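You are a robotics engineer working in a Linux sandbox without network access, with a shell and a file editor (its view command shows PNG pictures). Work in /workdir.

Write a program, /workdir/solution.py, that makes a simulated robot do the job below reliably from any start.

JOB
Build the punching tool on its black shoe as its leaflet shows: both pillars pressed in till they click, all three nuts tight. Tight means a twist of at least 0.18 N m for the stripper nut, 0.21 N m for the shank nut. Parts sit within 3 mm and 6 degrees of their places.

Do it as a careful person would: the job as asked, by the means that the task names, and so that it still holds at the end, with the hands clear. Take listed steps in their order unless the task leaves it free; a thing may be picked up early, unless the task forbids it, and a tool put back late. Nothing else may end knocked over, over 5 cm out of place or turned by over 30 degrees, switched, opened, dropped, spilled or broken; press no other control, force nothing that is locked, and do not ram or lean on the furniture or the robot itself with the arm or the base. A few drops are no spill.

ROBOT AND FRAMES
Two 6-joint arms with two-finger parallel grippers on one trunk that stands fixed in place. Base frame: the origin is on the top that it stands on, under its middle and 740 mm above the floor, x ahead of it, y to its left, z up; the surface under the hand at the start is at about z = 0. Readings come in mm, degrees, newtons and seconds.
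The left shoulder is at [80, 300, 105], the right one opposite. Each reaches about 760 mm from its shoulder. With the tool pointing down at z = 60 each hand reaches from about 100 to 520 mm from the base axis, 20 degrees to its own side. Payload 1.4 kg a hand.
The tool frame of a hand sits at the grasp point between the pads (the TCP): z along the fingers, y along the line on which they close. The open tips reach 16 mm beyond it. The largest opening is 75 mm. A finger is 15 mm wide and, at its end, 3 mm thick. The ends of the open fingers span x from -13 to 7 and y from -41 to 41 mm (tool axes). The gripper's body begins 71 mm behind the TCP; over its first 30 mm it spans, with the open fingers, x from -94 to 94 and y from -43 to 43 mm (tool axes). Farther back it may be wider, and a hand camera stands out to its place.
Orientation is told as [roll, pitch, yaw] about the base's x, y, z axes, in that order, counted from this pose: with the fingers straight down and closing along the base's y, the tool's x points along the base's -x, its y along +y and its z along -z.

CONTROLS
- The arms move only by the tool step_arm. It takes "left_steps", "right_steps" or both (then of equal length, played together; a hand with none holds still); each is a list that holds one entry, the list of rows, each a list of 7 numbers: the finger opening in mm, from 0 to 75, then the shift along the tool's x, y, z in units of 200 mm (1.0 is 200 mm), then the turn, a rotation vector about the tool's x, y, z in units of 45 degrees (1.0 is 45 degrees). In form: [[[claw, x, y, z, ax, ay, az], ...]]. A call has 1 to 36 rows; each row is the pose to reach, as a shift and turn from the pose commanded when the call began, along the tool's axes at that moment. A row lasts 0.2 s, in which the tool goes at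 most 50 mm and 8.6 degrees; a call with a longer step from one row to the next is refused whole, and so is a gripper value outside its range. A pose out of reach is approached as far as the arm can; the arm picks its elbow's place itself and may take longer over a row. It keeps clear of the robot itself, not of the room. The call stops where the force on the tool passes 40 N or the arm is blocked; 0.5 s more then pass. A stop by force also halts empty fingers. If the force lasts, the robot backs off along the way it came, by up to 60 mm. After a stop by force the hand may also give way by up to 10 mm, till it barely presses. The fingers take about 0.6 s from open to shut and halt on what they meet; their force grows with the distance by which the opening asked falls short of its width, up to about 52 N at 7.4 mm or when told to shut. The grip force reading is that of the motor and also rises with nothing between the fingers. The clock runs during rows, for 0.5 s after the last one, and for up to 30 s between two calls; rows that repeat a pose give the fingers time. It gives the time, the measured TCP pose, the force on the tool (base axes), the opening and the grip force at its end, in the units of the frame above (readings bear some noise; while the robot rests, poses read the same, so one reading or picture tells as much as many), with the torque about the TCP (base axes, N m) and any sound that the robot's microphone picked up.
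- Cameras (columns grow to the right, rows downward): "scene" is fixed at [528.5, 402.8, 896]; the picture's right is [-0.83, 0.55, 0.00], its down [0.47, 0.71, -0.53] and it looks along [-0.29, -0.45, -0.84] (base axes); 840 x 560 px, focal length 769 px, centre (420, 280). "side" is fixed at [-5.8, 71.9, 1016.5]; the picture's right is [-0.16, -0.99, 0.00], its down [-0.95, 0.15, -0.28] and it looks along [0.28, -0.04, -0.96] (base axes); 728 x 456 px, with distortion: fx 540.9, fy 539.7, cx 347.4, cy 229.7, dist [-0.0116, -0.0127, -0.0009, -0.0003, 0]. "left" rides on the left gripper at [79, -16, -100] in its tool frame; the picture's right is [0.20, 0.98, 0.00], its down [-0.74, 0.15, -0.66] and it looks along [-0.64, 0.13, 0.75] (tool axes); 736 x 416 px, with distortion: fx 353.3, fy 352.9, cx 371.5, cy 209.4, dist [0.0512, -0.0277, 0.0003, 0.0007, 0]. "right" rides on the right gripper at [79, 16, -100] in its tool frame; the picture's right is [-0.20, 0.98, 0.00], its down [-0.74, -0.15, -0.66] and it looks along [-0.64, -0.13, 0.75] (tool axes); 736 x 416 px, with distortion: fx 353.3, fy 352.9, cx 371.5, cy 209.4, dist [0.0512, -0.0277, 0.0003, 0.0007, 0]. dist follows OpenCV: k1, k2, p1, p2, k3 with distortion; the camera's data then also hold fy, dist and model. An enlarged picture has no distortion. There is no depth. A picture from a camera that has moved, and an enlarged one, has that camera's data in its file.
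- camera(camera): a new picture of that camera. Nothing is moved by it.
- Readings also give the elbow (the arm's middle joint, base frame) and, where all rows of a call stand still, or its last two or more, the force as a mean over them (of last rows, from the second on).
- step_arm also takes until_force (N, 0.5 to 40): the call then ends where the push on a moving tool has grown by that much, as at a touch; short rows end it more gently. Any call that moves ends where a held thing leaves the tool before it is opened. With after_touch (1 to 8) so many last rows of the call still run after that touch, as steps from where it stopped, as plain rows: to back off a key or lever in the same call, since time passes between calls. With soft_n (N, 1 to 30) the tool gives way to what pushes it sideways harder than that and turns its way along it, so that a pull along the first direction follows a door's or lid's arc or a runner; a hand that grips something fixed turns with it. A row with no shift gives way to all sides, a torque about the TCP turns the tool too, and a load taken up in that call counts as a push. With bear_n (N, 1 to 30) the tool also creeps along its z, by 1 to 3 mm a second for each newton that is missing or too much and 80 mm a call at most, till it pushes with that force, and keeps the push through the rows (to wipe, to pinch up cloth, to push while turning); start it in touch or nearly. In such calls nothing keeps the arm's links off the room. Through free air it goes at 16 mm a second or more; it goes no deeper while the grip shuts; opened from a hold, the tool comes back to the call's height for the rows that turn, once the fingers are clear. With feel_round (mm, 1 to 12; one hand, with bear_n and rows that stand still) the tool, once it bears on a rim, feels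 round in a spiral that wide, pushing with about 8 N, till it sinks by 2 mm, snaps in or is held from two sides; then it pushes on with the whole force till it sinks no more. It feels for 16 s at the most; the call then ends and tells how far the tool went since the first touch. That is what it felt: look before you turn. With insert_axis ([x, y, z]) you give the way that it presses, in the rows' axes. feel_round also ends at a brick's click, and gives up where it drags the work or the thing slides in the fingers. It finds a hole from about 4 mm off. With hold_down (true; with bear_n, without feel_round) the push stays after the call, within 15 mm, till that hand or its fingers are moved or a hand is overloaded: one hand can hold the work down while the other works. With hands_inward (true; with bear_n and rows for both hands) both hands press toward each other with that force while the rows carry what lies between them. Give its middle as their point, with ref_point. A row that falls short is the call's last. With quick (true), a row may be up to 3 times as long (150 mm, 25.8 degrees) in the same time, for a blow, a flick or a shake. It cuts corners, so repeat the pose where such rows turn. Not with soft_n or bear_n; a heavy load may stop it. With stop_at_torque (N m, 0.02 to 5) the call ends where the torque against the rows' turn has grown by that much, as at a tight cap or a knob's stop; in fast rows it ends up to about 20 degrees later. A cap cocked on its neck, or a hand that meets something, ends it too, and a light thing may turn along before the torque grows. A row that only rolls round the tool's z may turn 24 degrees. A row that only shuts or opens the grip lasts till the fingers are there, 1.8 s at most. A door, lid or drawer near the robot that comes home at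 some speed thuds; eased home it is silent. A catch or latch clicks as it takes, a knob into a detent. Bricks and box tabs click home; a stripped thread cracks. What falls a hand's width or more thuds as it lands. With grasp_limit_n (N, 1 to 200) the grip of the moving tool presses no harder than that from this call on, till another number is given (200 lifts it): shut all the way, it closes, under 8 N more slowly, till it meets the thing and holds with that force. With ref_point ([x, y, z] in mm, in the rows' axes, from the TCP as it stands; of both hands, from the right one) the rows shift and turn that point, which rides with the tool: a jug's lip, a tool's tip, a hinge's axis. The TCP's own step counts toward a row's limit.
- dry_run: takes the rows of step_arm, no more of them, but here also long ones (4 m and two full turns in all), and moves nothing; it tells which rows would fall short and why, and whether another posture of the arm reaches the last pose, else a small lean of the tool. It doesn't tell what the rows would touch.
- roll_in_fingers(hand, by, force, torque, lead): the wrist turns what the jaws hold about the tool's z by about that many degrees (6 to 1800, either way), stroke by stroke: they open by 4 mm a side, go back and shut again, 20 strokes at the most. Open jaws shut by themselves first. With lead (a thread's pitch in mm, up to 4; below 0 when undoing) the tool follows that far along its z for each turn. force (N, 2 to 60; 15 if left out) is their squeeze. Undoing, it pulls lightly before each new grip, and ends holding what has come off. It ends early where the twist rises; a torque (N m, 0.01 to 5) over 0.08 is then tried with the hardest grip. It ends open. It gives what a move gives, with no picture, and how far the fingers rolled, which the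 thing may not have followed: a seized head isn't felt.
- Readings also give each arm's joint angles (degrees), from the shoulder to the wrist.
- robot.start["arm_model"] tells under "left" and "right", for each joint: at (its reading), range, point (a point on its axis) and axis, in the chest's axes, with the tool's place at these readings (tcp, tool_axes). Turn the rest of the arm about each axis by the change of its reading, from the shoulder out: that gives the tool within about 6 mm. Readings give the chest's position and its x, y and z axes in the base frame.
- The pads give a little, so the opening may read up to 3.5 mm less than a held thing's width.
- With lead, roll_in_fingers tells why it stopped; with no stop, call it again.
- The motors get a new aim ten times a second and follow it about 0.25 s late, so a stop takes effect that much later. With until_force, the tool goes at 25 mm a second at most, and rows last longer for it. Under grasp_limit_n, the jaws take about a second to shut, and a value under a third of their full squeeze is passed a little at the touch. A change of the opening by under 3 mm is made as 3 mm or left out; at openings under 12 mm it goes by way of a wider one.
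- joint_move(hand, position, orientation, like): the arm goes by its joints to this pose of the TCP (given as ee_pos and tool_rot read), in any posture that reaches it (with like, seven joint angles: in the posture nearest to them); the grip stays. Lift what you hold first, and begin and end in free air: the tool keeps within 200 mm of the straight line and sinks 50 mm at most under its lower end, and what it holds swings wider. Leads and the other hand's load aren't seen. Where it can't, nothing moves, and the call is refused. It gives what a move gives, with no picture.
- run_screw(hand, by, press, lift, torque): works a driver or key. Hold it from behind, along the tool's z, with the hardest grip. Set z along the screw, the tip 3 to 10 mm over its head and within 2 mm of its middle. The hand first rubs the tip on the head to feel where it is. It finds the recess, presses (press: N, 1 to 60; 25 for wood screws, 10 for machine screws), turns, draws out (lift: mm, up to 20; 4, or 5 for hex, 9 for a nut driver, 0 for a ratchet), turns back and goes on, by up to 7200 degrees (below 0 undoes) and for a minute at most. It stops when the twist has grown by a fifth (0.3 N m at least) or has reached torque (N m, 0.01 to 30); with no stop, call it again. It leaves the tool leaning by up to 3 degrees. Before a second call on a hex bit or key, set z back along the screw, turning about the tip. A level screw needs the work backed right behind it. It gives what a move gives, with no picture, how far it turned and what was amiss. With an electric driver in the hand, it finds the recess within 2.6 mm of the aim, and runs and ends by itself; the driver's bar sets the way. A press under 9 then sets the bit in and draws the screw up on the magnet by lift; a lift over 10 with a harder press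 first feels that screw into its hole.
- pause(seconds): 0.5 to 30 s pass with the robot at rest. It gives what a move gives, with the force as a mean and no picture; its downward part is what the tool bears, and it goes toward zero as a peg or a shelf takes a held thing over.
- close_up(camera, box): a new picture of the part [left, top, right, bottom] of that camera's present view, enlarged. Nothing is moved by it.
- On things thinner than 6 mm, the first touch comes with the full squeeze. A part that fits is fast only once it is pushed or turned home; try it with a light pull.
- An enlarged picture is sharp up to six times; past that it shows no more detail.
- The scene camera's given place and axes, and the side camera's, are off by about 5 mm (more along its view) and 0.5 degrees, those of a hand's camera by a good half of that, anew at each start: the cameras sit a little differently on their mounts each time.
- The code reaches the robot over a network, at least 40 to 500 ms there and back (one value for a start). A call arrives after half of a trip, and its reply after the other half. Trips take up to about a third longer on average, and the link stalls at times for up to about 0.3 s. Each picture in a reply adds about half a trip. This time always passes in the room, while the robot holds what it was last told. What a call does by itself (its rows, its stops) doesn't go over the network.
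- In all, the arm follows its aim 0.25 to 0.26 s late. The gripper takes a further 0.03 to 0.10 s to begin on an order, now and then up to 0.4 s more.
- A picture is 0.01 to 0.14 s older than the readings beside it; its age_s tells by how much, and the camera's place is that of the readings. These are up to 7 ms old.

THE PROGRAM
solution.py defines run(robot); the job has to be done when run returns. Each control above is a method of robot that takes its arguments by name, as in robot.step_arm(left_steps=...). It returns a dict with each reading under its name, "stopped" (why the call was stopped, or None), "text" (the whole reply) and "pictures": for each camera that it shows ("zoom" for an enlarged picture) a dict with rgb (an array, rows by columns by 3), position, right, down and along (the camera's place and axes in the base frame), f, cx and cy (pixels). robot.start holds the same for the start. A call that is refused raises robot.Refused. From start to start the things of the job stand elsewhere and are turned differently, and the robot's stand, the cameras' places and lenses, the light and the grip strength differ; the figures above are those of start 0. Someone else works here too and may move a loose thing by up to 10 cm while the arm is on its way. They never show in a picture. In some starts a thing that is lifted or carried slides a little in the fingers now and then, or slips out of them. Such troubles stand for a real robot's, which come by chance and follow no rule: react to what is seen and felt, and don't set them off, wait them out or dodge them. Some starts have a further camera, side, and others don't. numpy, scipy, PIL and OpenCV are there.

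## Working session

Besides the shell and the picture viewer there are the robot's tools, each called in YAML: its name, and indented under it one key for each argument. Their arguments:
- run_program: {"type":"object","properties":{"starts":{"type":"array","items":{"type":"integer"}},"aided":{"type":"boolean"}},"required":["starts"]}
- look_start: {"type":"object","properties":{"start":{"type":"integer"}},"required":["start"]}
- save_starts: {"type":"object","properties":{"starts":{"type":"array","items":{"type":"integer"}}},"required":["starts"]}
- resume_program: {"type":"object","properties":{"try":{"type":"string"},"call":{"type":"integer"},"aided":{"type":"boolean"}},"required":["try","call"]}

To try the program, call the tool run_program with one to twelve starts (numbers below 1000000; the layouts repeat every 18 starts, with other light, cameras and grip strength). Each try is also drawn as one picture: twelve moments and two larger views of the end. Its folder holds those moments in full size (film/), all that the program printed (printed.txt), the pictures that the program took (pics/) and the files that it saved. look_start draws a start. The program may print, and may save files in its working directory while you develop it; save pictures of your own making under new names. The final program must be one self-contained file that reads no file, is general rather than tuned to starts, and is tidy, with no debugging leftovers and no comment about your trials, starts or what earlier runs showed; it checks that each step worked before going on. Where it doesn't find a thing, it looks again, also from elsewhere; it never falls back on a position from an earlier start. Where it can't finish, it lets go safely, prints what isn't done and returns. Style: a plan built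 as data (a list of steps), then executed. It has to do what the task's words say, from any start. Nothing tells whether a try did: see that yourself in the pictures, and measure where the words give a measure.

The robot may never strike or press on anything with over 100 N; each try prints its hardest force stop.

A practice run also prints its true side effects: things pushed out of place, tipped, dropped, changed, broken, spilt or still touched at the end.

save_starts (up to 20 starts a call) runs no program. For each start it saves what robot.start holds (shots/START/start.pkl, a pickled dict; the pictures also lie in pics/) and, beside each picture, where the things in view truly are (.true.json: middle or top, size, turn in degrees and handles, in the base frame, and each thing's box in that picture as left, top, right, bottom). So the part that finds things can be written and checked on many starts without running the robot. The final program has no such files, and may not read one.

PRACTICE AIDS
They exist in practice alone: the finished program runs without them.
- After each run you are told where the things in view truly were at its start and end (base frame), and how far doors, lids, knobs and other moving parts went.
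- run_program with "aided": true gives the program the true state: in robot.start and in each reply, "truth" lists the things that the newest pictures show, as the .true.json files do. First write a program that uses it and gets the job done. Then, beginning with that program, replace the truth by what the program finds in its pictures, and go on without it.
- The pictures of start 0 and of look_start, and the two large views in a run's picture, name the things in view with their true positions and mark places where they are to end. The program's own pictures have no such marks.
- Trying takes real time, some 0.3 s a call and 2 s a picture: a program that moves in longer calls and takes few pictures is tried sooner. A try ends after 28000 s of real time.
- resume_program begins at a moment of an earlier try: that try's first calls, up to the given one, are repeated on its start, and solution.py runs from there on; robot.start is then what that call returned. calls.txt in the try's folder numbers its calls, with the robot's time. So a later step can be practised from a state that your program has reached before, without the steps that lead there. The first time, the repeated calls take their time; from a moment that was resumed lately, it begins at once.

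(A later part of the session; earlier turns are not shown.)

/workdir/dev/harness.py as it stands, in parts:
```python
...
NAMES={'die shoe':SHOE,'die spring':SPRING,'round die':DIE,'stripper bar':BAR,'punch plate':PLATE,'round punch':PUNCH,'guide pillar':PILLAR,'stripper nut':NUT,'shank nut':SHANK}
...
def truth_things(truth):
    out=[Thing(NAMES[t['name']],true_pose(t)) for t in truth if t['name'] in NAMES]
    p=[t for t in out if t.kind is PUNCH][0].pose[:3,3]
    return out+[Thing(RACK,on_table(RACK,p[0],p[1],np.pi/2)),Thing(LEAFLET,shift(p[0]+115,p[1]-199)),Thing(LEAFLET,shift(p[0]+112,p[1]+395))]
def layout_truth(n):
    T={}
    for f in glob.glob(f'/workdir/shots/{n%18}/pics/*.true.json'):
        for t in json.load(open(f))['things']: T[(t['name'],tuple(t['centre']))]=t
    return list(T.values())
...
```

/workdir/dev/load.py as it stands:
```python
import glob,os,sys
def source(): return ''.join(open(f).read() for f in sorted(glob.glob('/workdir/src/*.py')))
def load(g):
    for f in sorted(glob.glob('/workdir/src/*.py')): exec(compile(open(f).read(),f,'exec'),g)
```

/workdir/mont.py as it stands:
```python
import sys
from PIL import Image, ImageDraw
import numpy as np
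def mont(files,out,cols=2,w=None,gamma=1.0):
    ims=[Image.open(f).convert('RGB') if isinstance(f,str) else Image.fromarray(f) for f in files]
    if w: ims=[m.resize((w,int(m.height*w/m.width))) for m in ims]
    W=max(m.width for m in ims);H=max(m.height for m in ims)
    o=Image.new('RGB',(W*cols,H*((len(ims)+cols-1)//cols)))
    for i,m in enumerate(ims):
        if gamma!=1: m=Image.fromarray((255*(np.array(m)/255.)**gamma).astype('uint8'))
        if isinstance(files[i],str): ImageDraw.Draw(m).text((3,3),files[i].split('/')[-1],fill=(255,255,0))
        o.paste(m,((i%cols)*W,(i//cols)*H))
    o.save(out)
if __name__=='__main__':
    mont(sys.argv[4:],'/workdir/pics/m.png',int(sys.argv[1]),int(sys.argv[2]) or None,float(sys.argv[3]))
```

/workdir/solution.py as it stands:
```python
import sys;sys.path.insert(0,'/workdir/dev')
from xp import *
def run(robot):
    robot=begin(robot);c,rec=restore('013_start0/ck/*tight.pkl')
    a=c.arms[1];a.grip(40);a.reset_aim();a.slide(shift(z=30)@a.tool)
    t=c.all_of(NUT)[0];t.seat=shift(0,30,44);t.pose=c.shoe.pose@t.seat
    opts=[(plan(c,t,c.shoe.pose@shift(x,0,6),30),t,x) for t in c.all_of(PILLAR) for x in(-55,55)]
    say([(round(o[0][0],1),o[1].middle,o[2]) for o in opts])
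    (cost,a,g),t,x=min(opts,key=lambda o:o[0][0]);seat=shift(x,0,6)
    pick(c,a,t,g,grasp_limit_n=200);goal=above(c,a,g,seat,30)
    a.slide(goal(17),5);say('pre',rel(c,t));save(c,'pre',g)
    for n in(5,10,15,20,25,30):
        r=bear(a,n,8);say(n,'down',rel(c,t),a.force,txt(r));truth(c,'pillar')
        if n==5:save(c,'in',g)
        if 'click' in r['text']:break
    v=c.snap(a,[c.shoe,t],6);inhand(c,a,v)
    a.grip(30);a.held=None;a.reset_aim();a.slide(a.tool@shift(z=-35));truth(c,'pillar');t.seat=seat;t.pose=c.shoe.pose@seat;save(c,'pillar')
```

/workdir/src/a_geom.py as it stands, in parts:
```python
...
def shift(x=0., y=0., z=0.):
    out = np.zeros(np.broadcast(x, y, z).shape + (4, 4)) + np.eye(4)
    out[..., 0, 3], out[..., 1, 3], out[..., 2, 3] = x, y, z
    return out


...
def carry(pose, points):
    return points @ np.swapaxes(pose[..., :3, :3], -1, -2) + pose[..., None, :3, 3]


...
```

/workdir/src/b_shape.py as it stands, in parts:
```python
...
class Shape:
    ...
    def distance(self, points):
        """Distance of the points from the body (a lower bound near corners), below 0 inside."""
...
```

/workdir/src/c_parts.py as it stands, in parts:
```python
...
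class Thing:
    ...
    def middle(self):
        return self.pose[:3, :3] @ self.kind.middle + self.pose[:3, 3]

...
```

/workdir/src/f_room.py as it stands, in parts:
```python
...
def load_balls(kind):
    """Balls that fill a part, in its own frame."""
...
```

View /workdir/pics/scenes0.png

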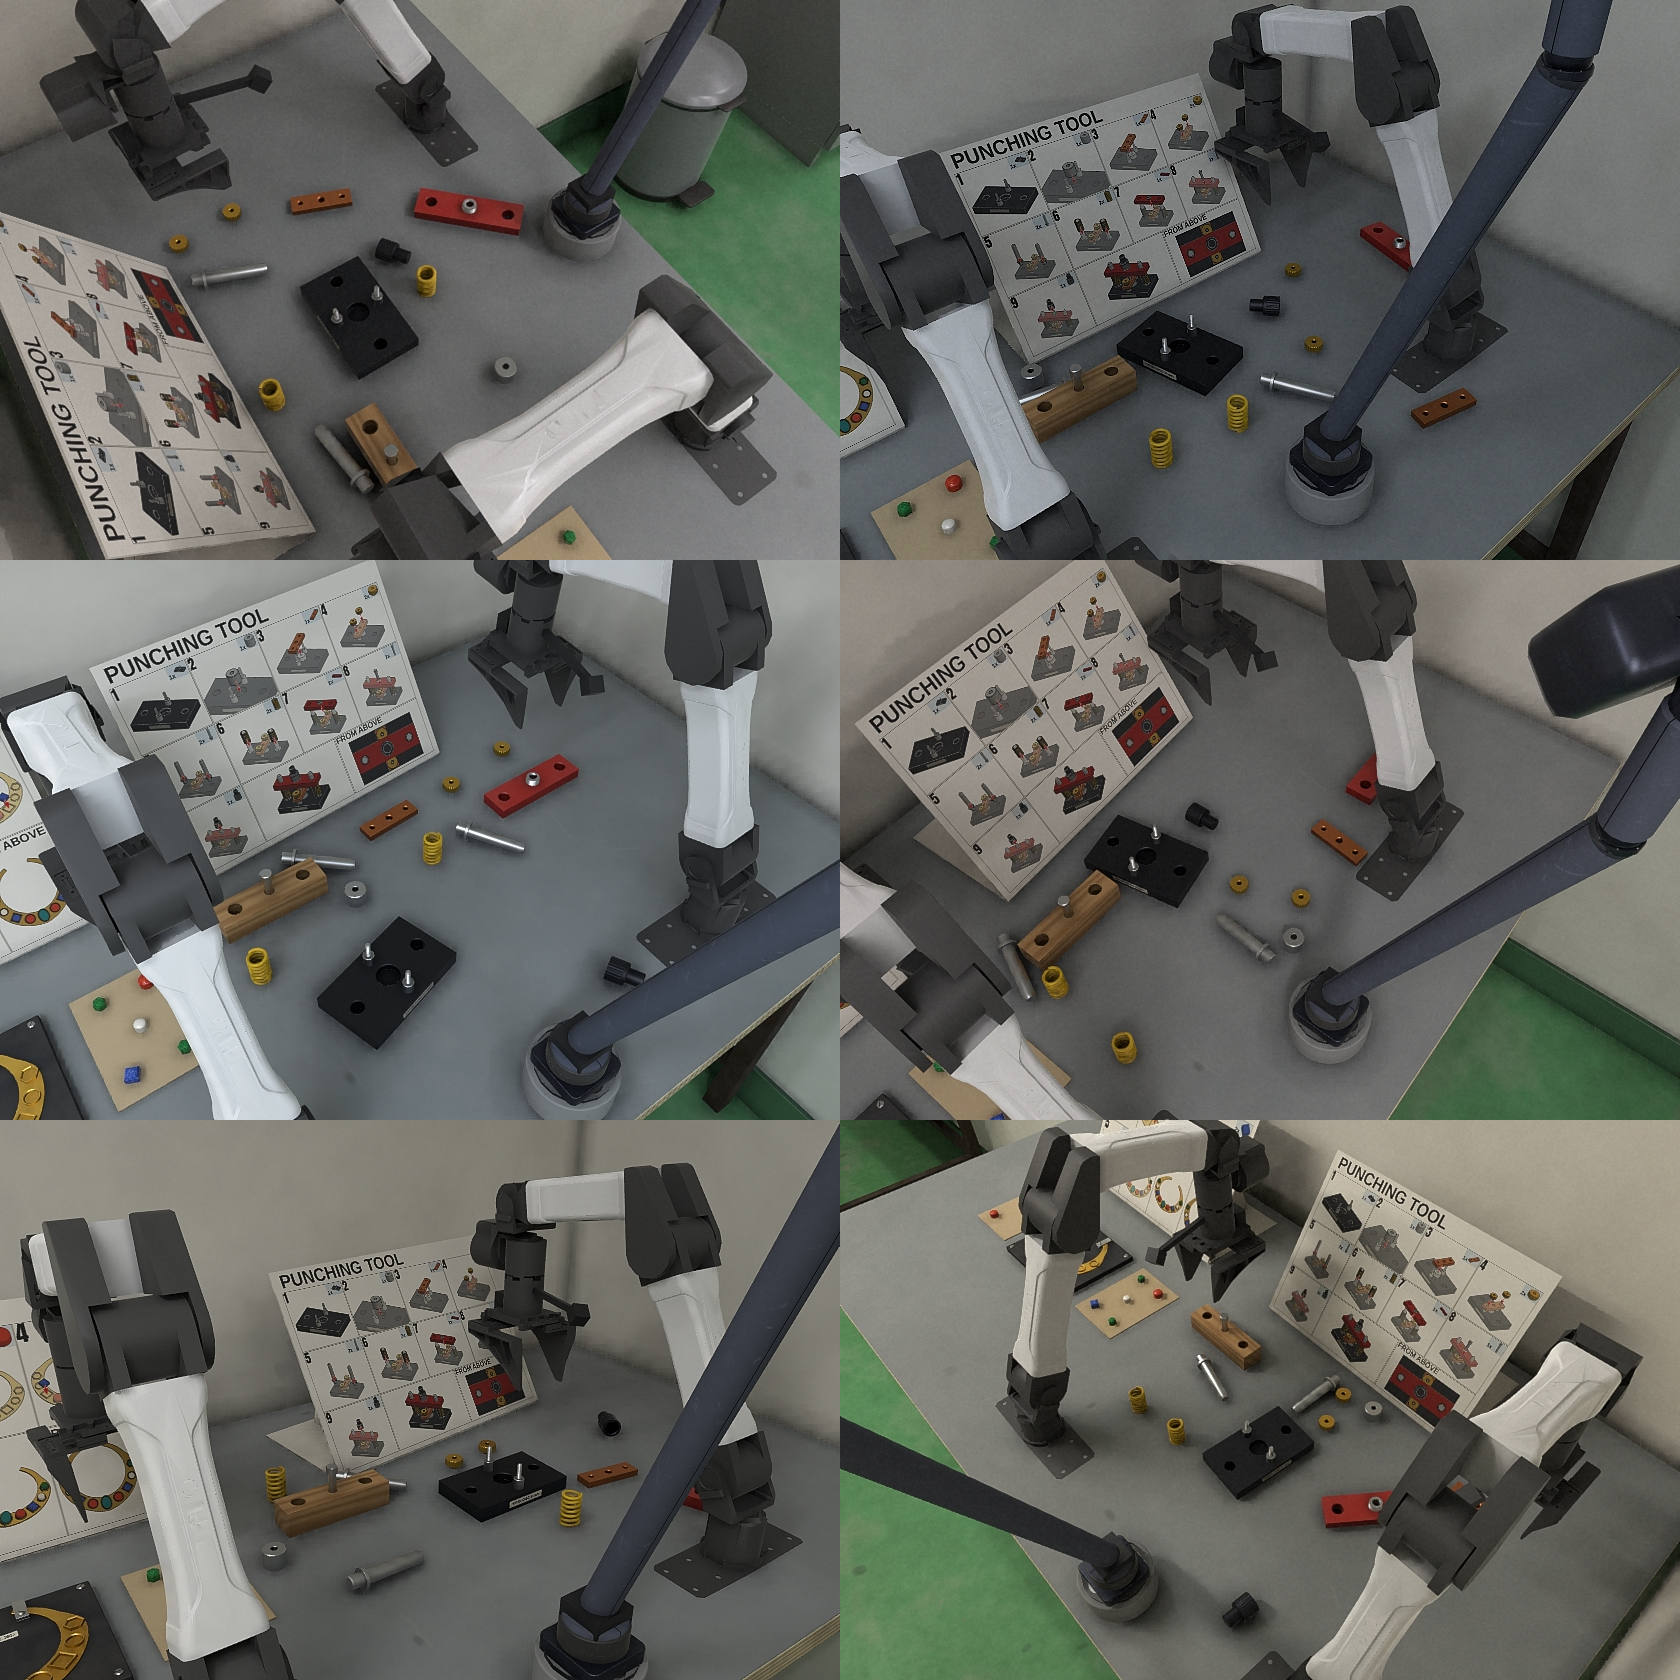

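View /workdir/pics/leaf.png

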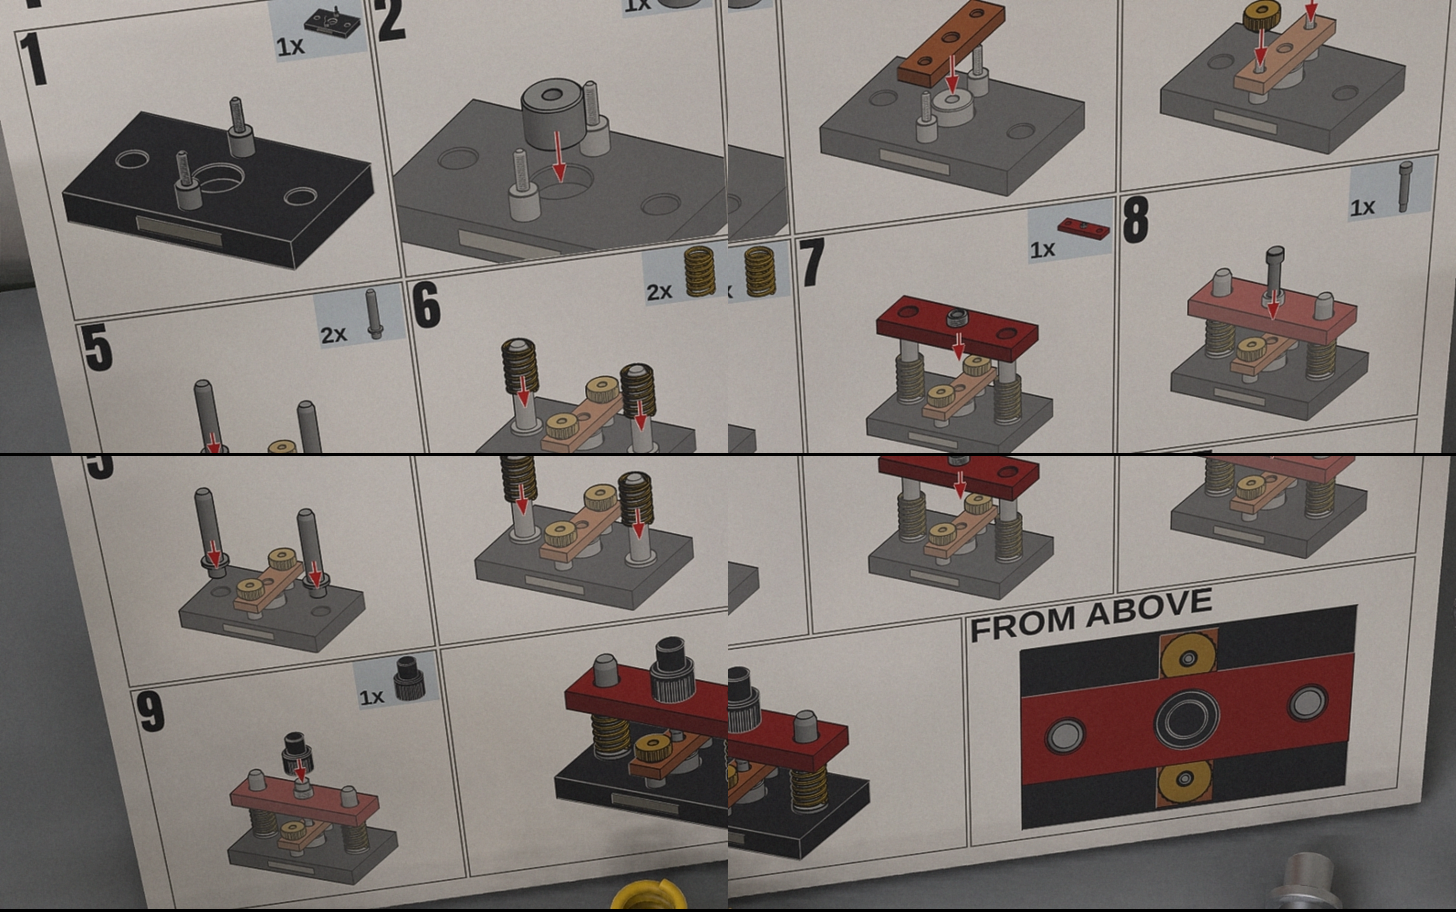

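```bash
cd /workdir && python mont.py 3 600 0.8 shots/{0,1,5,7,14,16}/pics/000_side.png; cat runs/015_start0/log.txt | cut -c1-260 | tail -45
```

```text
158 close_up {'camera': 'right', 'box': [194, 70, 613, 307]}
   fit [ 0.04  0.08 -0.11] [-0.24  0.   -0.58] sd [0.61 0.18 0.77] sup [(0.92, 98)]
   fit [ 0.9  -0.06  0.78] [ 0.08  0.82 -0.15] sd [0.08 0.31 0.44] sup [(0.82, 143), (0.0, 0), (0.7, 113), (0.79, 113)]
off [-3.6  -0.93 -7.13 -0.09 -1.68 -1.32]
159 step_arm right t 317.9 rows 1  [338.2, -117.4, 109.0] [-11.3, 67.4, -86.5] F [2.1, 0.1, -2.7] T [-0.06, 0.0, 0.08] w 15.2 51.9  
160 close_up {'camera': 'right', 'box': [191, 63, 620, 306]}
   fit [ 0.02 -0.   -0.05] [0.   0.01 0.  ] sd [0.63 0.18 0.78] sup [(0.86, 98)]
   fit [-0.13 -0.27  0.4 ] [-0.07  0.12 -0.07] sd [0.08 0.31 0.42] sup [(0.81, 153), (0.0, 0), (0.74, 108), (0.79, 114)]
off [-2.19 -0.94 -6.25  0.6  -1.26 -0.23]
161 step_arm right t 319.3 rows 1  [339.4, -117.8, 105.1] [-11.2, 67.5, -86.8] F [1.6, -0.5, -0.5] T [0.01, -0.06, 0.0] w 15.2 51.5  
>> pre [57.87 -0.45 19.79 -1.08 -0.39]
>> ck 161 pre t 319.3 real 16 in calls 13
162 step_arm right t 321.7 rows 8 {'bear_n': 5, 'insert_axis': [-0.9144, 0.0112, 0.4046]} [340.3, -116.7, 90.9] [-11.5, 68.9, -87.8] F [-2.5, 1.2, 1.5] T [-0.12, -0.05, -0.03] w 15.2 51.6  
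>> 5 down [54.8   0.47  5.92  0.34 -0.2 ] [-2.5  1.2  1.5] ['time_s: 321.7']
163 camera {'camera': 'scene'}
>> [([443.0, 104.0, 11.0], [-5.0, 27.0], 94, -83.0), ([330.0, -105.0, 56.0], [6.0, 105.0], 0, -76.0)]
>> ck 163 in t 321.7 real 20 in calls 18
164 step_arm right t 324.4 rows 8 {'bear_n': 10, 'insert_axis': [-0.9242, 0.0078, 0.3819]} [341.7, -115.8, 89.2] [-15.7, 71.3, -93.3] F [0.0, -2.7, 6.3] T [-0.26, 0.02, 0.01] w 15.2 51.8  
>> 10 down [50.01 -0.22  4.93  2.8   1.18] [ 0.  -2.7  6.3] ['time_s: 324.4']
165 camera {'camera': 'scene'}
>> [([443.0, 104.0, 11.0], [-5.0, 27.0], 94, -83.0), ([331.0, -105.0, 56.0], [6.0, 106.0], 2, -77.0)]
166 step_arm right t 327.1 rows 8 {'bear_n': 15, 'insert_axis': [-0.941, 0.0214, 0.3376]} [343.6, -115.6, 86.6] [-23.3, 73.8, -102.3] F [-3.1, -3.9, 11.3] T [-0.2, 0.13, 0.07] w 15.2 52.0  
>> 15 down [45.47 -0.93  3.46  5.67  2.99] [-3.1 -3.9 11.3] ['time_s: 327.1']
167 camera {'camera': 'scene'}
>> [([443.0, 104.0, 11.0], [-5.0, 27.0], 94, -83.0), ([332.0, -104.0, 56.0], [5.0, 106.0], 3, -79.0)]
168 step_arm right t 329.8 rows 8 {'bear_n': 20, 'insert_axis': [-0.9576, 0.0435, 0.2847]} [344.5, -115.6, 85.2] [-28.9, 75.6, -108.7] F [-5.8, -5.1, 16.3] T [-0.06, 0.18, 0.1] w 15.2 52.3  
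>> 20 down [42.22 -1.35  3.02  7.88  3.83] [-5.8 -5.1 16.3] ['time_s: 329.8']
169 camera {'camera': 'scene'}
>> [([443.0, 104.0, 11.0], [-5.0, 27.0], 94, -83.0), ([333.0, -104.0, 55.0], [5.0, 106.0], 4, -79.0)]
170 step_arm right t 332.5 rows 8 {'bear_n': 25, 'insert_axis': [-0.9679, 0.0524, 0.2457]} [341.1, -117.5, 83.1] [-23.8, 78.0, -103.9] F [-12.2, -5.7, 22.5] T [0.14, -0.13, 0.15] w 15.2 52.5  heard: snap
>> 25 down [41.31 -2.59  1.45  9.9   2.1 ] [-12.2  -5.7  22.5] ['time_s: 332.5', 'heard: snap']
171 camera {'camera': 'scene'}
>> [([443.0, 104.0, 11.0], [-5.0, 27.0], 94, -83.0), ([330.0, -105.0, 55.0], [5.0, 104.0], 0, -79.0)]
172 step_arm right t 335.2 rows 8 {'bear_n': 30, 'insert_axis': [-0.9759, 0.0154, 0.2176]} [341.5, -118.4, 79.6] [-24.3, 78.1, -104.4] F [-16.9, -6.4, 25.6] T [0.42, 0.1, 0.07] w 15.2 52.5  the right forearm leant on something, up to 14 N
>> 30 down [42.05 -2.29 -1.97 10.02  2.18] [-16.9  -6.4  25.6] ['time_s: 335.2', 'the right forearm leant on something, up to 14 N']
173 camera {'camera': 'scene'}
>> [([443.0, 104.0, 11.0], [-5.0, 27.0], 94, -83.0), ([330.0, -105.0, 55.0], [5.0, 104.0], 0, -79.0)]
174 close_up {'camera': 'right', 'box': [172, 69, 609, 316]}
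   fit [2.03 0.09 1.03] [-0.01 -1.65 -0.03] sd [0.74 0.27 0.98] sup [(0.54, 102)]
175 step_arm right t 337.0 rows 1  [341.0, -118.4, 78.2] [-33.8, 75.9, -113.3] F [-13.7, -3.1, 32.0] T [-2.53, -0.44, -0.92] w 28.7 0.1  the right forearm leant on something, up to 14 N
176 joint_move right t 338.1 rows 0  [341.9, -117.9, 85.5] [-35.2, 76.7, -115.1] F [-0.4, -1.7, 1.6] T [0.04, 0.0, 0.01] w 30.0 0.0  the right forearm leant on something, up to 6 N
177 step_arm right t 339.4 rows 3  [350.3, -150.3, 97.1] [-30.5, 77.0, -110.4] F [-3.3, 3.6, 2.3] T [-0.01, 0.0, -0.05] w 30.0 0.0  
178 camera {'camera': 'scene'}
>> [([443.0, 104.0, 11.0], [-5.0, 27.0], 94, -83.0), ([330.0, -105.0, 55.0], [5.0, 104.0], 0, -79.0)]
>> ck 178 pillar t 339.4 real 53 in calls 51
```

View /workdir/pics/m.png

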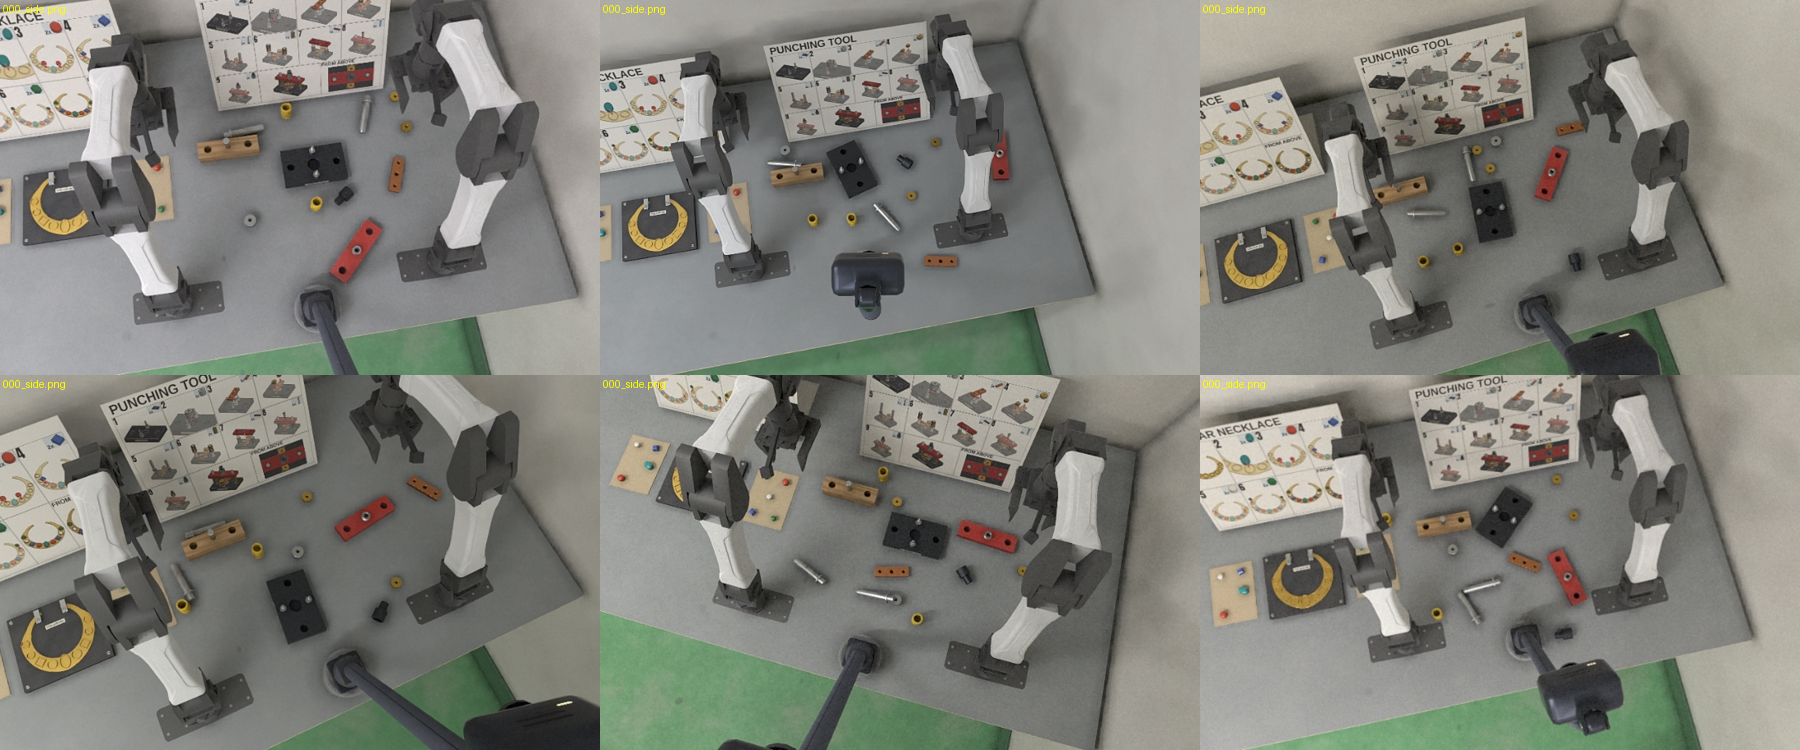

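```bash
cd /workdir/dev && cat > lay3.py <<'E'
from harness import *
for k in range(18):
    T=layout_truth(k)
    for t in T:
        if t['name'] in NAMES:
            kd=NAMES[t['name']]
            if kd is PILLAR and (t['tilt']!=94 or t['centre'][2]!=11) or kd is SHANK and t['tilt']!=90 or kd not in(PILLAR,SHANK) and t['tilt']!=0: print(k,t['name'],t['centre'],t['tilt'],t['yaw'],t['foot_top_z'])
    th=truth_things(T)
    for t in th:
        if t.kind.grips:
            b=load_balls(t.kind);c=carry(t.pose,b[:,:3]);pts=carry(t.pose,t.kind.shape.points)
            for o in th+[Thing(POLE,np.eye(4))]+[Thing(FOOT,shift(*at[:2])) for at in SHOULDERS.values()]:
                if o is not t and not(t.kind is PUNCH and o.kind is RACK):
                    d=o.kind.shape.distance(carry(inv(o.pose),pts)).min()
                    if d<12: print('   ',k,t.kind.name,t.middle.round(),'near',o.kind.name,round(d))
E
python lay3.py; python - <<'E'
import pickle,numpy as np
for k in range(18):
    s=pickle.load(open(f'/workdir/shots/{k}/start.pkl','rb'))
    print(k,[ (n,np.round(p['position']).tolist(),round(p['f'])) for n,p in s['pictures'].items() if n in('scene','side')],s['left_ee_pos'],s['right_ee_pos'])
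E
```

```text
    0 pillar [443. 104.  11.] near rack 6
    1 die [382. 171.  11.] near pillar -1
    1 pillar [343. 178.  11.] near die -7
    1 pillar [343. 178.  11.] near rack -14
    3 stripper bar [ 143. -235.    5.] near foot of an arm -1
    5 pillar [427.  48.  11.] near stripper nut 5
    5 stripper nut [460.  16.   9.] near pillar 5
    6 spring [307.   8.  22.] near rack 11
    6 pillar [396.  93.  11.] near rack 11
    7 spring [277. 264.  22.] near pillar 10
    7 pillar [436. 153.  11.] near rack 4
    7 pillar [336. 249.  11.] near spring 4
    9 punch plate [ 190. -195.   13.] near foot of an arm 12
    9 pillar [358. 260.  11.] near rack 10
    11 die [357.  46.  11.] near rack 10
    11 pillar [473.  82.  11.] near rack 8
    12 spring [312. 240.  22.] near rack 6
    12 pillar [287. 101.  11.] near shoe 1
14 guide pillar [150.0, 6.0, 20.0] 106 91.0 [-6.0, 45.0]
    14 die [153. -46.  11.] near pillar 0
    14 pillar [150.   6.  11.] near die -9
    15 pillar [263. -98.  11.] near shoe -8
    15 pillar [263. -98.  11.] near pillar 1
    15 pillar [209. -45.  11.] near pillar 1
    16 spring [114. 207.  22.] near foot of an arm 2
    16 pillar [164.  79.  11.] near pillar 3
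    16 pillar [112. 123.  11.] near pillar 7
0 [('scene', [528.0, 403.0, 896.0], 769), ('side', [-6.0, 72.0, 1016.0], 541)] [397.2, 296.7, 110.0] [396.9, -297.1, 118.4]
1 [('scene', [-374.0, 430.0, 717.0], 769), ('side', [-248.0, -7.0, 1373.0], 625)] [398.2, 296.5, 109.2] [397.3, -297.0, 117.7]
2 [('scene', [-212.0, 352.0, 797.0], 769), ('side', [-38.0, 9.0, 1350.0], 625)] [397.9, 296.5, 105.5] [399.6, -297.1, 126.8]
3 [('scene', [-156.0, 342.0, 913.0], 769), ('side', [12.0, -238.0, 1062.0], 555)] [397.2, 296.4, 122.4] [398.9, -297.2, 126.4]
4 [('scene', [-351.0, 428.0, 528.0], 769), ('side', [345.0, -180.0, 1050.0], 462)] [397.7, 296.2, 109.2] [397.0, -296.4, 117.0]
5 [('scene', [-96.0, -376.0, 842.0], 643), ('side', [-70.0, 140.0, 1317.0], 625)] [395.9, 296.6, 109.9] [396.7, -296.8, 118.0]
6 [('scene', [-125.0, 485.0, 832.0], 769), ('side', [378.0, 222.0, 1036.0], 625)] [397.1, 296.5, 122.0] [395.2, -296.3, 122.7]
7 [('scene', [-143.0, -441.0, 881.0], 723), ('side', [-23.0, 152.0, 995.0], 543)] [396.8, 296.8, 109.9] [396.3, -297.0, 118.3]
8 [('scene', [-98.0, 395.0, 913.0], 769), ('side', [-159.0, -22.0, 1376.0], 625)] [397.6, 296.3, 106.5] [396.8, -296.5, 117.4]
9 [('scene', [-419.0, 1021.0, 1237.0], 769), ('side', [6.0, -197.0, 1055.0], 617)] [397.5, 296.9, 109.1] [397.2, -297.0, 116.8]
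10 [('scene', [-384.0, 423.0, 646.0], 769), ('side', [-94.0, -159.0, 1053.0], 588)] [396.8, 296.8, 115.3] [397.3, -296.3, 123.7]
11 [('scene', [596.0, 423.0, 846.0], 755), ('side', [-192.0, 580.0, 499.0], 625)] [397.7, 296.6, 106.6] [396.6, -296.5, 117.4]
12 [('scene', [-258.0, 366.0, 798.0], 769), ('side', [-122.0, -24.0, 1337.0], 625)] [397.9, 296.8, 120.7] [394.5, -296.7, 119.9]
13 [('scene', [-109.0, 352.0, 942.0], 687), ('side', [220.0, -289.0, 1098.0], 445)] [395.6, 296.6, 108.2] [398.3, -296.6, 116.1]
14 [('scene', [626.0, -348.0, 822.0], 551), ('side', [9.0, -58.0, 986.0], 477)] [397.3, 296.9, 109.7] [397.1, -296.5, 117.4]
15 [('scene', [519.0, 407.0, 845.0], 769), ('side', [-45.0, -14.0, 971.0], 557)] [397.4, 296.4, 109.3] [396.7, -296.6, 117.7]
16 [('scene', [-155.0, -375.0, 871.0], 725), ('side', [-90.0, 120.0, 1347.0], 625)] [394.6, 296.7, 128.2] [397.3, -296.9, 121.9]
17 [('scene', [79.0, 430.0, 848.0], 722), ('side', [-84.0, -274.0, 1335.0], 625)] [396.9, 296.1, 109.6] [397.6, -296.4, 117.5]
```

```bash
cd /workdir/runs && cat 012_start0/solution.py; cat 012_start0/log.txt | cut -c1-250 | tail -22; cat 013_start0/solution.py; cat 013_start0/log.txt | grep -v camera | cut -c1-230 | tail -30
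```

```text
import sys;sys.path.insert(0,'/workdir/dev')
from xp import *
def run(robot):
    robot=begin(robot);c,rec=restore('009_start0/ck/*nut.pkl')
    a=c.arms[1];t=a.held;a.held=None
    a.grip(40);a.reset_aim()
    axis=c.shoe.pose@shift(0,30,0);z=67.5
    yaws=np.arange(360,-360,-5)*DEG
    def pose(y,z): return axis@shift(z=z)@turn('z',y)@TOOL_DOWN
    q=joints_for(a.base,pose(yaws,z));i0=np.argmin(abs(q-a.joints).max(1))
    lo=hi=i0
    while joint_room(q[lo-1])>3*DEG:lo-=1
    while joint_room(q[hi+1])>3*DEG:hi+=1
    def arc(i,j,z0,z1):
        k=np.arange(i,j+np.sign(j-i),np.sign(j-i));return joints_for(a.base,pose(yaws[k],np.linspace(z0,z1,len(k))))
    for k in range(9):
        i=np.argmin(abs(q-a.joints).max(1));t0=robot.t
        a.play(a.aims_for(arc(i,lo,z+18,z+18),10,22*DEG),40,quick=True)
        a.slide(pose(yaws[lo],z),10);b=(inv(axis)@a.tool)[:3,3];t1=robot.t
        a.grip(0,grasp_limit_n=18);t2=robot.t
        r=a.play(a.aims_for(arc(lo,hi,z,z-(3 if k==0 else 1)),40,8.4*DEG),stop_at_torque=.22)
        say(k,b,'turned',np.degrees(a.joints[5]).round(),(inv(axis)@a.tool)[:3,3],a.force,r['right_ft_torque'],r['right_grip_force'],np.diff([t0,t1,t2,robot.t]),txt(r)[1:])
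        a.grip(40);truth(c,'stripper nut')
        if r['stopped']: a.reset_aim();save(c,'stop')
        n=[t for t in robot.truth if t['name']=='stripper nut' and t['centre'][2]>30][0];z=n['foot_top_z'][0]+18
>> 6 [ 0.33 -0.56 64.96] turned 113.0 [ 0.96  1.23 62.44] [3.5 1.8 1.4] [-0.1, -0.03, 0.08] 14.9 [5.  1.9 6.8] []
126 step_arm right t 251.5 rows 1  [360.7, -52.6, 61.7] [-1.3, 0.5, -82.3] F [1.6, 0.0, -0.1] T [-0.04, 0.01, 0.01] w 39.6 0.1  
127 camera {'camera': 'scene'}
>> [([360.0, -50.0, 52.0], [45.0, 59.0], 0, 71.0), ([394.0, -292.0, 7.0], [0.0, 14.0], 0, 89.0)]
128 step_arm right t 255.4 rows 14 {'quick': True} [358.1, -55.3, 77.5] [0.7, -1.5, 157.6] F [1.1, 3.3, 0.6] T [0.01, 0.0, -0.05] w 39.6 0.1  
129 step_arm right t 256.6 rows 2  [357.7, -55.1, 61.7] [0.3, -1.4, 157.6] F [-0.2, 0.2, 0.6] T [0.01, 0.05, -0.04] w 39.6 0.1  
130 step_arm right t 258.3 rows 1 {'grasp_limit_n': 18} [357.5, -56.6, 57.6] [0.9, -1.8, 158.5] F [-3.9, -4.4, -0.6] T [0.07, -0.02, 0.34] w 31.0 15.2  
131 step_arm right t 259.9 rows 30 {'stop_at_torque': 0.22} [358.1, -54.4, 62.2] [0.6, -1.1, 142.2] F [0.0, -0.6, 1.0] T [0.0, -0.06, -0.01] w 25.1 15.2 stopped in row 3 (right hand): the held thing left the tool; the commanded pose is now the measur
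>> 7 [-0.09 -0.72 63.86] turned -99.0 [ 0.28  0.86 64.24] [ 0.  -0.6  1. ] [0.0, -0.06, -0.01] 15.2 [5.1 1.7 1.6] ['stopped in row 3 (right hand): the held thing left the tool; the commanded pose is now the measured one']
132 step_arm right t 261.1 rows 1  [358.3, -54.5, 62.2] [0.6, -1.1, 142.2] F [0.0, -1.1, -0.4] T [0.0, -0.03, -0.01] w 40.3 0.1  
133 camera {'camera': 'scene'}
>> [([360.0, -50.0, 52.0], [45.0, 59.0], 0, 66.0), ([394.0, -292.0, 7.0], [0.0, 14.0], 0, 89.0)]
134 joint_move right t 262.4 rows 0  [358.4, -54.6, 62.1] [0.6, -1.1, 142.1] F [-0.5, 1.1, 0.3] T [0.0, -0.01, 0.0] w 40.3 0.1  
>> ck 134 stop t 262.4 real 198 in calls 198
135 step_arm right t 263.7 rows 3 {'quick': True} [358.9, -54.7, 77.9] [0.5, -1.6, 157.4] F [0.1, 1.0, 0.2] T [-0.01, -0.02, -0.05] w 40.3 0.0  
136 step_arm right t 264.8 rows 2  [358.4, -54.5, 61.3] [0.2, -1.5, 157.8] F [0.1, 0.8, 0.5] T [-0.02, 0.04, -0.02] w 40.3 0.0  
137 step_arm right t 266.9 rows 1 {'grasp_limit_n': 18} [358.1, -55.0, 58.9] [0.4, -1.6, 157.8] F [1.4, 1.0, 3.0] T [0.02, -0.02, -0.09] w 24.8 14.5  
138 step_arm right t 277.0 rows 30 {'stop_at_torque': 0.22} [360.9, -52.7, 60.7] [-1.4, 0.4, -82.0] F [-1.7, -4.0, 1.4] T [0.14, -0.08, 0.11] w 24.8 14.7  
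>> 8 [-0.62  0.02 63.46] turned 113.0 [ 1.36  1.14 61.24] [-1.7 -4.   1.4] [0.14, -0.08, 0.11] 14.7 [ 2.4  2.1 10.1] []
139 step_arm right t 278.2 rows 1  [361.5, -51.6, 61.0] [-0.9, 0.7, -82.0] F [0.4, 0.2, 1.4] T [-0.03, 0.04, 0.02] w 39.6 0.1  
140 camera {'camera': 'scene'}
>> [([360.0, -50.0, 52.0], [45.0, 59.0], 0, -170.0), ([394.0, -292.0, 7.0], [0.0, 14.0], 0, 89.0)]
import sys;sys.path.insert(0,'/workdir/dev')
from xp import *
def run(robot):
    robot=begin(robot);c,rec=restore('012_start0/ck/*stop.pkl')
    a=c.arms[1]
    axis=c.shoe.pose@shift(0,30,0);z=65.5
    yaws=np.arange(360,-360,-5)*DEG
    def pose(y,z): return axis@shift(z=z)@turn('z',y)@TOOL_DOWN
    q=joints_for(a.base,pose(yaws,z));i0=np.argmin(abs(q-a.joints).max(1))
    lo=hi=i0
    while joint_room(q[lo-1])>3*DEG:lo-=1
    while joint_room(q[hi+1])>3*DEG:hi+=1
    def arc(i,j,z0,z1):
        k=np.arange(i,j+np.sign(j-i),np.sign(j-i));return joints_for(a.base,pose(yaws[k],np.linspace(z0,z1,len(k))))
    def nut():
        robot.camera(camera='scene');n=[t for t in robot.truth if t['name']=='stripper nut' and t['centre'][2]>30][0];return n['foot_top_z'][0],n['yaw'],[t['yaw'] for t in robot.truth if t['name']=='die shoe']
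    stops=0
    for k in range(4):
        i=np.argmin(abs(q-a.joints).max(1));t0=robot.t
        if i>lo+2:a.play(a.aims_for(arc(i,lo,z,z),20,22*DEG),42,quick=True)
        b=(inv(axis)@a.tool)[:3,3];t1=robot.t
        a.grip(0,grasp_limit_n=25);t2=robot.t
        r=a.play(a.aims_for(arc(lo,hi,z,z),40,(16 if k==0 else 8.4)*DEG),stop_at_torque=.15,quick=k==0)
        say(k,b,'turned',np.degrees(a.joints[5]).round(),(inv(axis)@a.tool)[:3,3],a.force,r['right_ft_torque'],r['right_grip_force'],np.diff([t0,t1,t2,robot.t]),txt(r)[1:],nut())
        if r['stopped'] and 'left the tool' not in r['stopped']:
            save(c,'tight')
            for j in range(10):
                r=a.play((a.aim+np.r_[0,0,0,0,0,0]*DEG)[None]*0+joints_for(a.given_base,forward(a.given_base,a.aim)@turn('z',3*DEG))[None])
                say(np.degrees(a.motors[5]).round(1),np.degrees(a.aim[5]).round(1),r['right_ft_torque'],a.force,txt(r)[1:],nut())
            break
        a.grip(42)
    a.grip(42);say(nut())
142 step_arm right t 287.5 rows 30 {'stop_at_torque': 0.15, 'quick': False} [360.2, -52.1, 62.8] [-1.3, 0.4, -81.7] F [-0.9, -2.1, -0.5] T [0.04, -0.16, 0.17] w 24.4 24.5  
>> 1 [-0.11  0.63 63.73] turned 113.0 [ 0.75  0.44 63.33] [-0.9 -2.1 -0.5] [0.04, -0.16, 0.17] 24.5 [ 3.1  2.2 10.3] [] (44.0, -50.0, [-90.0])
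144 step_arm right t 289.1 rows 1  [359.0, -51.1, 63.3] [-1.5, 0.5, -82.2] F [0.8, 0.9, 0.0] T [0.01, 0.02, 0.01] w 42.2 0.2  
145 step_arm right t 292.3 rows 12 {'quick': True} [358.5, -54.9, 62.1] [0.4, -1.5, 157.6] F [3.7, 3.9, -0.2] T [-0.04, 0.05, -0.06] w 42.2 0.1  
146 step_arm right t 294.1 rows 1 {'grasp_limit_n': 25} [359.0, -55.4, 62.2] [0.1, -1.6, 157.6] F [0.1, -0.3, 0.2] T [0.06, 0.01, 0.04] w 24.4 25.0  
147 step_arm right t 295.2 rows 30 {'stop_at_torque': 0.15, 'quick': False} [357.9, -54.1, 62.5] [0.6, -1.4, 152.0] F [2.4, 2.2, 1.7] T [-0.13, 0.02, -0.19] w 24.4 24.0 stopped in row 3 (right hand): the torque grew by the amount 
>> 2 [-0.5  -0.08 64.24] turned -109.0 [-0.13  0.43 64.6 ] [2.4 2.2 1.7] [-0.13, 0.02, -0.19] 24.0 [3.2 1.8 1.1] ['stopped in row 3 (right hand): the torque grew by the amount asked; the commanded pose is now the measured one'] (4
>> ck 148 tight t 295.2 real 83 in calls 83
149 step_arm right t 296.5 rows 1  [357.6, -54.1, 62.5] [0.7, -1.4, 151.2] F [0.9, 1.6, -0.4] T [-0.14, 0.07, 0.18] w 24.4 24.2  
>> -105.9 -103.6 [-0.14, 0.07, 0.18] [ 0.9  1.6 -0.4] [] (44.0, -56.0, [-90.0])
151 step_arm right t 297.8 rows 1  [357.5, -54.2, 62.3] [0.7, -1.5, 148.7] F [-0.9, -0.2, -0.1] T [-0.22, 0.13, 0.17] w 24.4 24.5  
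>> -103.4 -100.6 [-0.22, 0.13, 0.17] [-0.9 -0.2 -0.1] [] (44.0, -58.0, [-90.0])
153 step_arm right t 299.1 rows 1  [357.7, -54.4, 62.3] [0.7, -1.6, 145.8] F [-0.5, -0.8, -0.8] T [-0.21, 0.14, 0.24] w 24.4 24.9  
>> -100.5 -97.5 [-0.21, 0.14, 0.24] [-0.5 -0.8 -0.8] [] (44.0, -60.0, [-90.0])
155 step_arm right t 300.4 rows 1  [357.9, -54.6, 62.3] [0.8, -1.7, 143.0] F [-2.2, -2.3, 0.3] T [-0.15, 0.13, 0.13] w 24.4 25.2  
>> -97.7 -94.5 [-0.15, 0.13, 0.13] [-2.2 -2.3  0.3] [] (44.0, -61.0, [-90.0])
157 step_arm right t 301.7 rows 1  [357.8, -54.6, 62.2] [1.1, -1.4, 140.0] F [-3.0, -4.1, 0.3] T [0.03, -0.06, 0.31] w 24.4 25.6  
>> -94.6 -91.5 [0.03, -0.06, 0.31] [-3.  -4.1  0.3] [] (44.0, -63.0, [-90.0])
159 step_arm right t 303.0 rows 1  [357.7, -54.2, 62.5] [1.3, -1.2, 137.0] F [-0.8, -3.0, 0.2] T [-0.06, 0.08, 0.26] w 24.8 26.1  
>> -91.4 -88.5 [-0.06, 0.08, 0.26] [-0.8 -3.   0.2] [] (44.0, -63.0, [-90.0])
161 step_arm right t 304.3 rows 1  [357.5, -54.0, 62.6] [1.3, -1.2, 134.0] F [-0.8, -1.9, -0.1] T [-0.03, 0.04, 0.22] w 24.8 27.0  
>> -88.4 -85.5 [-0.03, 0.04, 0.22] [-0.8 -1.9 -0.1] [] (44.0, -63.0, [-90.0])
163 step_arm right t 305.6 rows 1  [357.9, -54.8, 62.4] [1.3, -1.1, 130.6] F [-4.8, -5.5, 0.4] T [0.06, -0.11, 0.18] w 25.1 27.9  
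>> -85.2 -82.5 [0.06, -0.11, 0.18] [-4.8 -5.5  0.4] [] (44.0, -63.0, [-90.0])
165 step_arm right t 306.9 rows 1  [357.9, -54.4, 62.6] [1.2, -1.0, 127.7] F [-0.2, -0.1, -1.5] T [-0.05, 0.15, 0.17] w 25.1 26.6  
>> -82.2 -79.6 [-0.05, 0.15, 0.17] [-0.2 -0.1 -1.5] [] (44.0, -63.0, [-90.0])
167 step_arm right t 308.2 rows 1  [357.5, -54.0, 62.5] [1.0, -1.0, 124.5] F [-0.2, -1.0, -0.2] T [-0.18, 0.17, 0.09] w 24.8 27.3  
>> -79.0 -76.6 [-0.18, 0.17, 0.09] [-0.2 -1.  -0.2] [] (44.0, -63.0, [-90.0])
169 step_arm right t 309.7 rows 1  [356.6, -53.7, 62.4] [1.1, -1.0, 123.4] F [-1.2, -0.7, -0.2] T [-0.01, -0.05, 0.05] w 41.9 0.0  
>> (44.0, -63.0, [-90.0])
```

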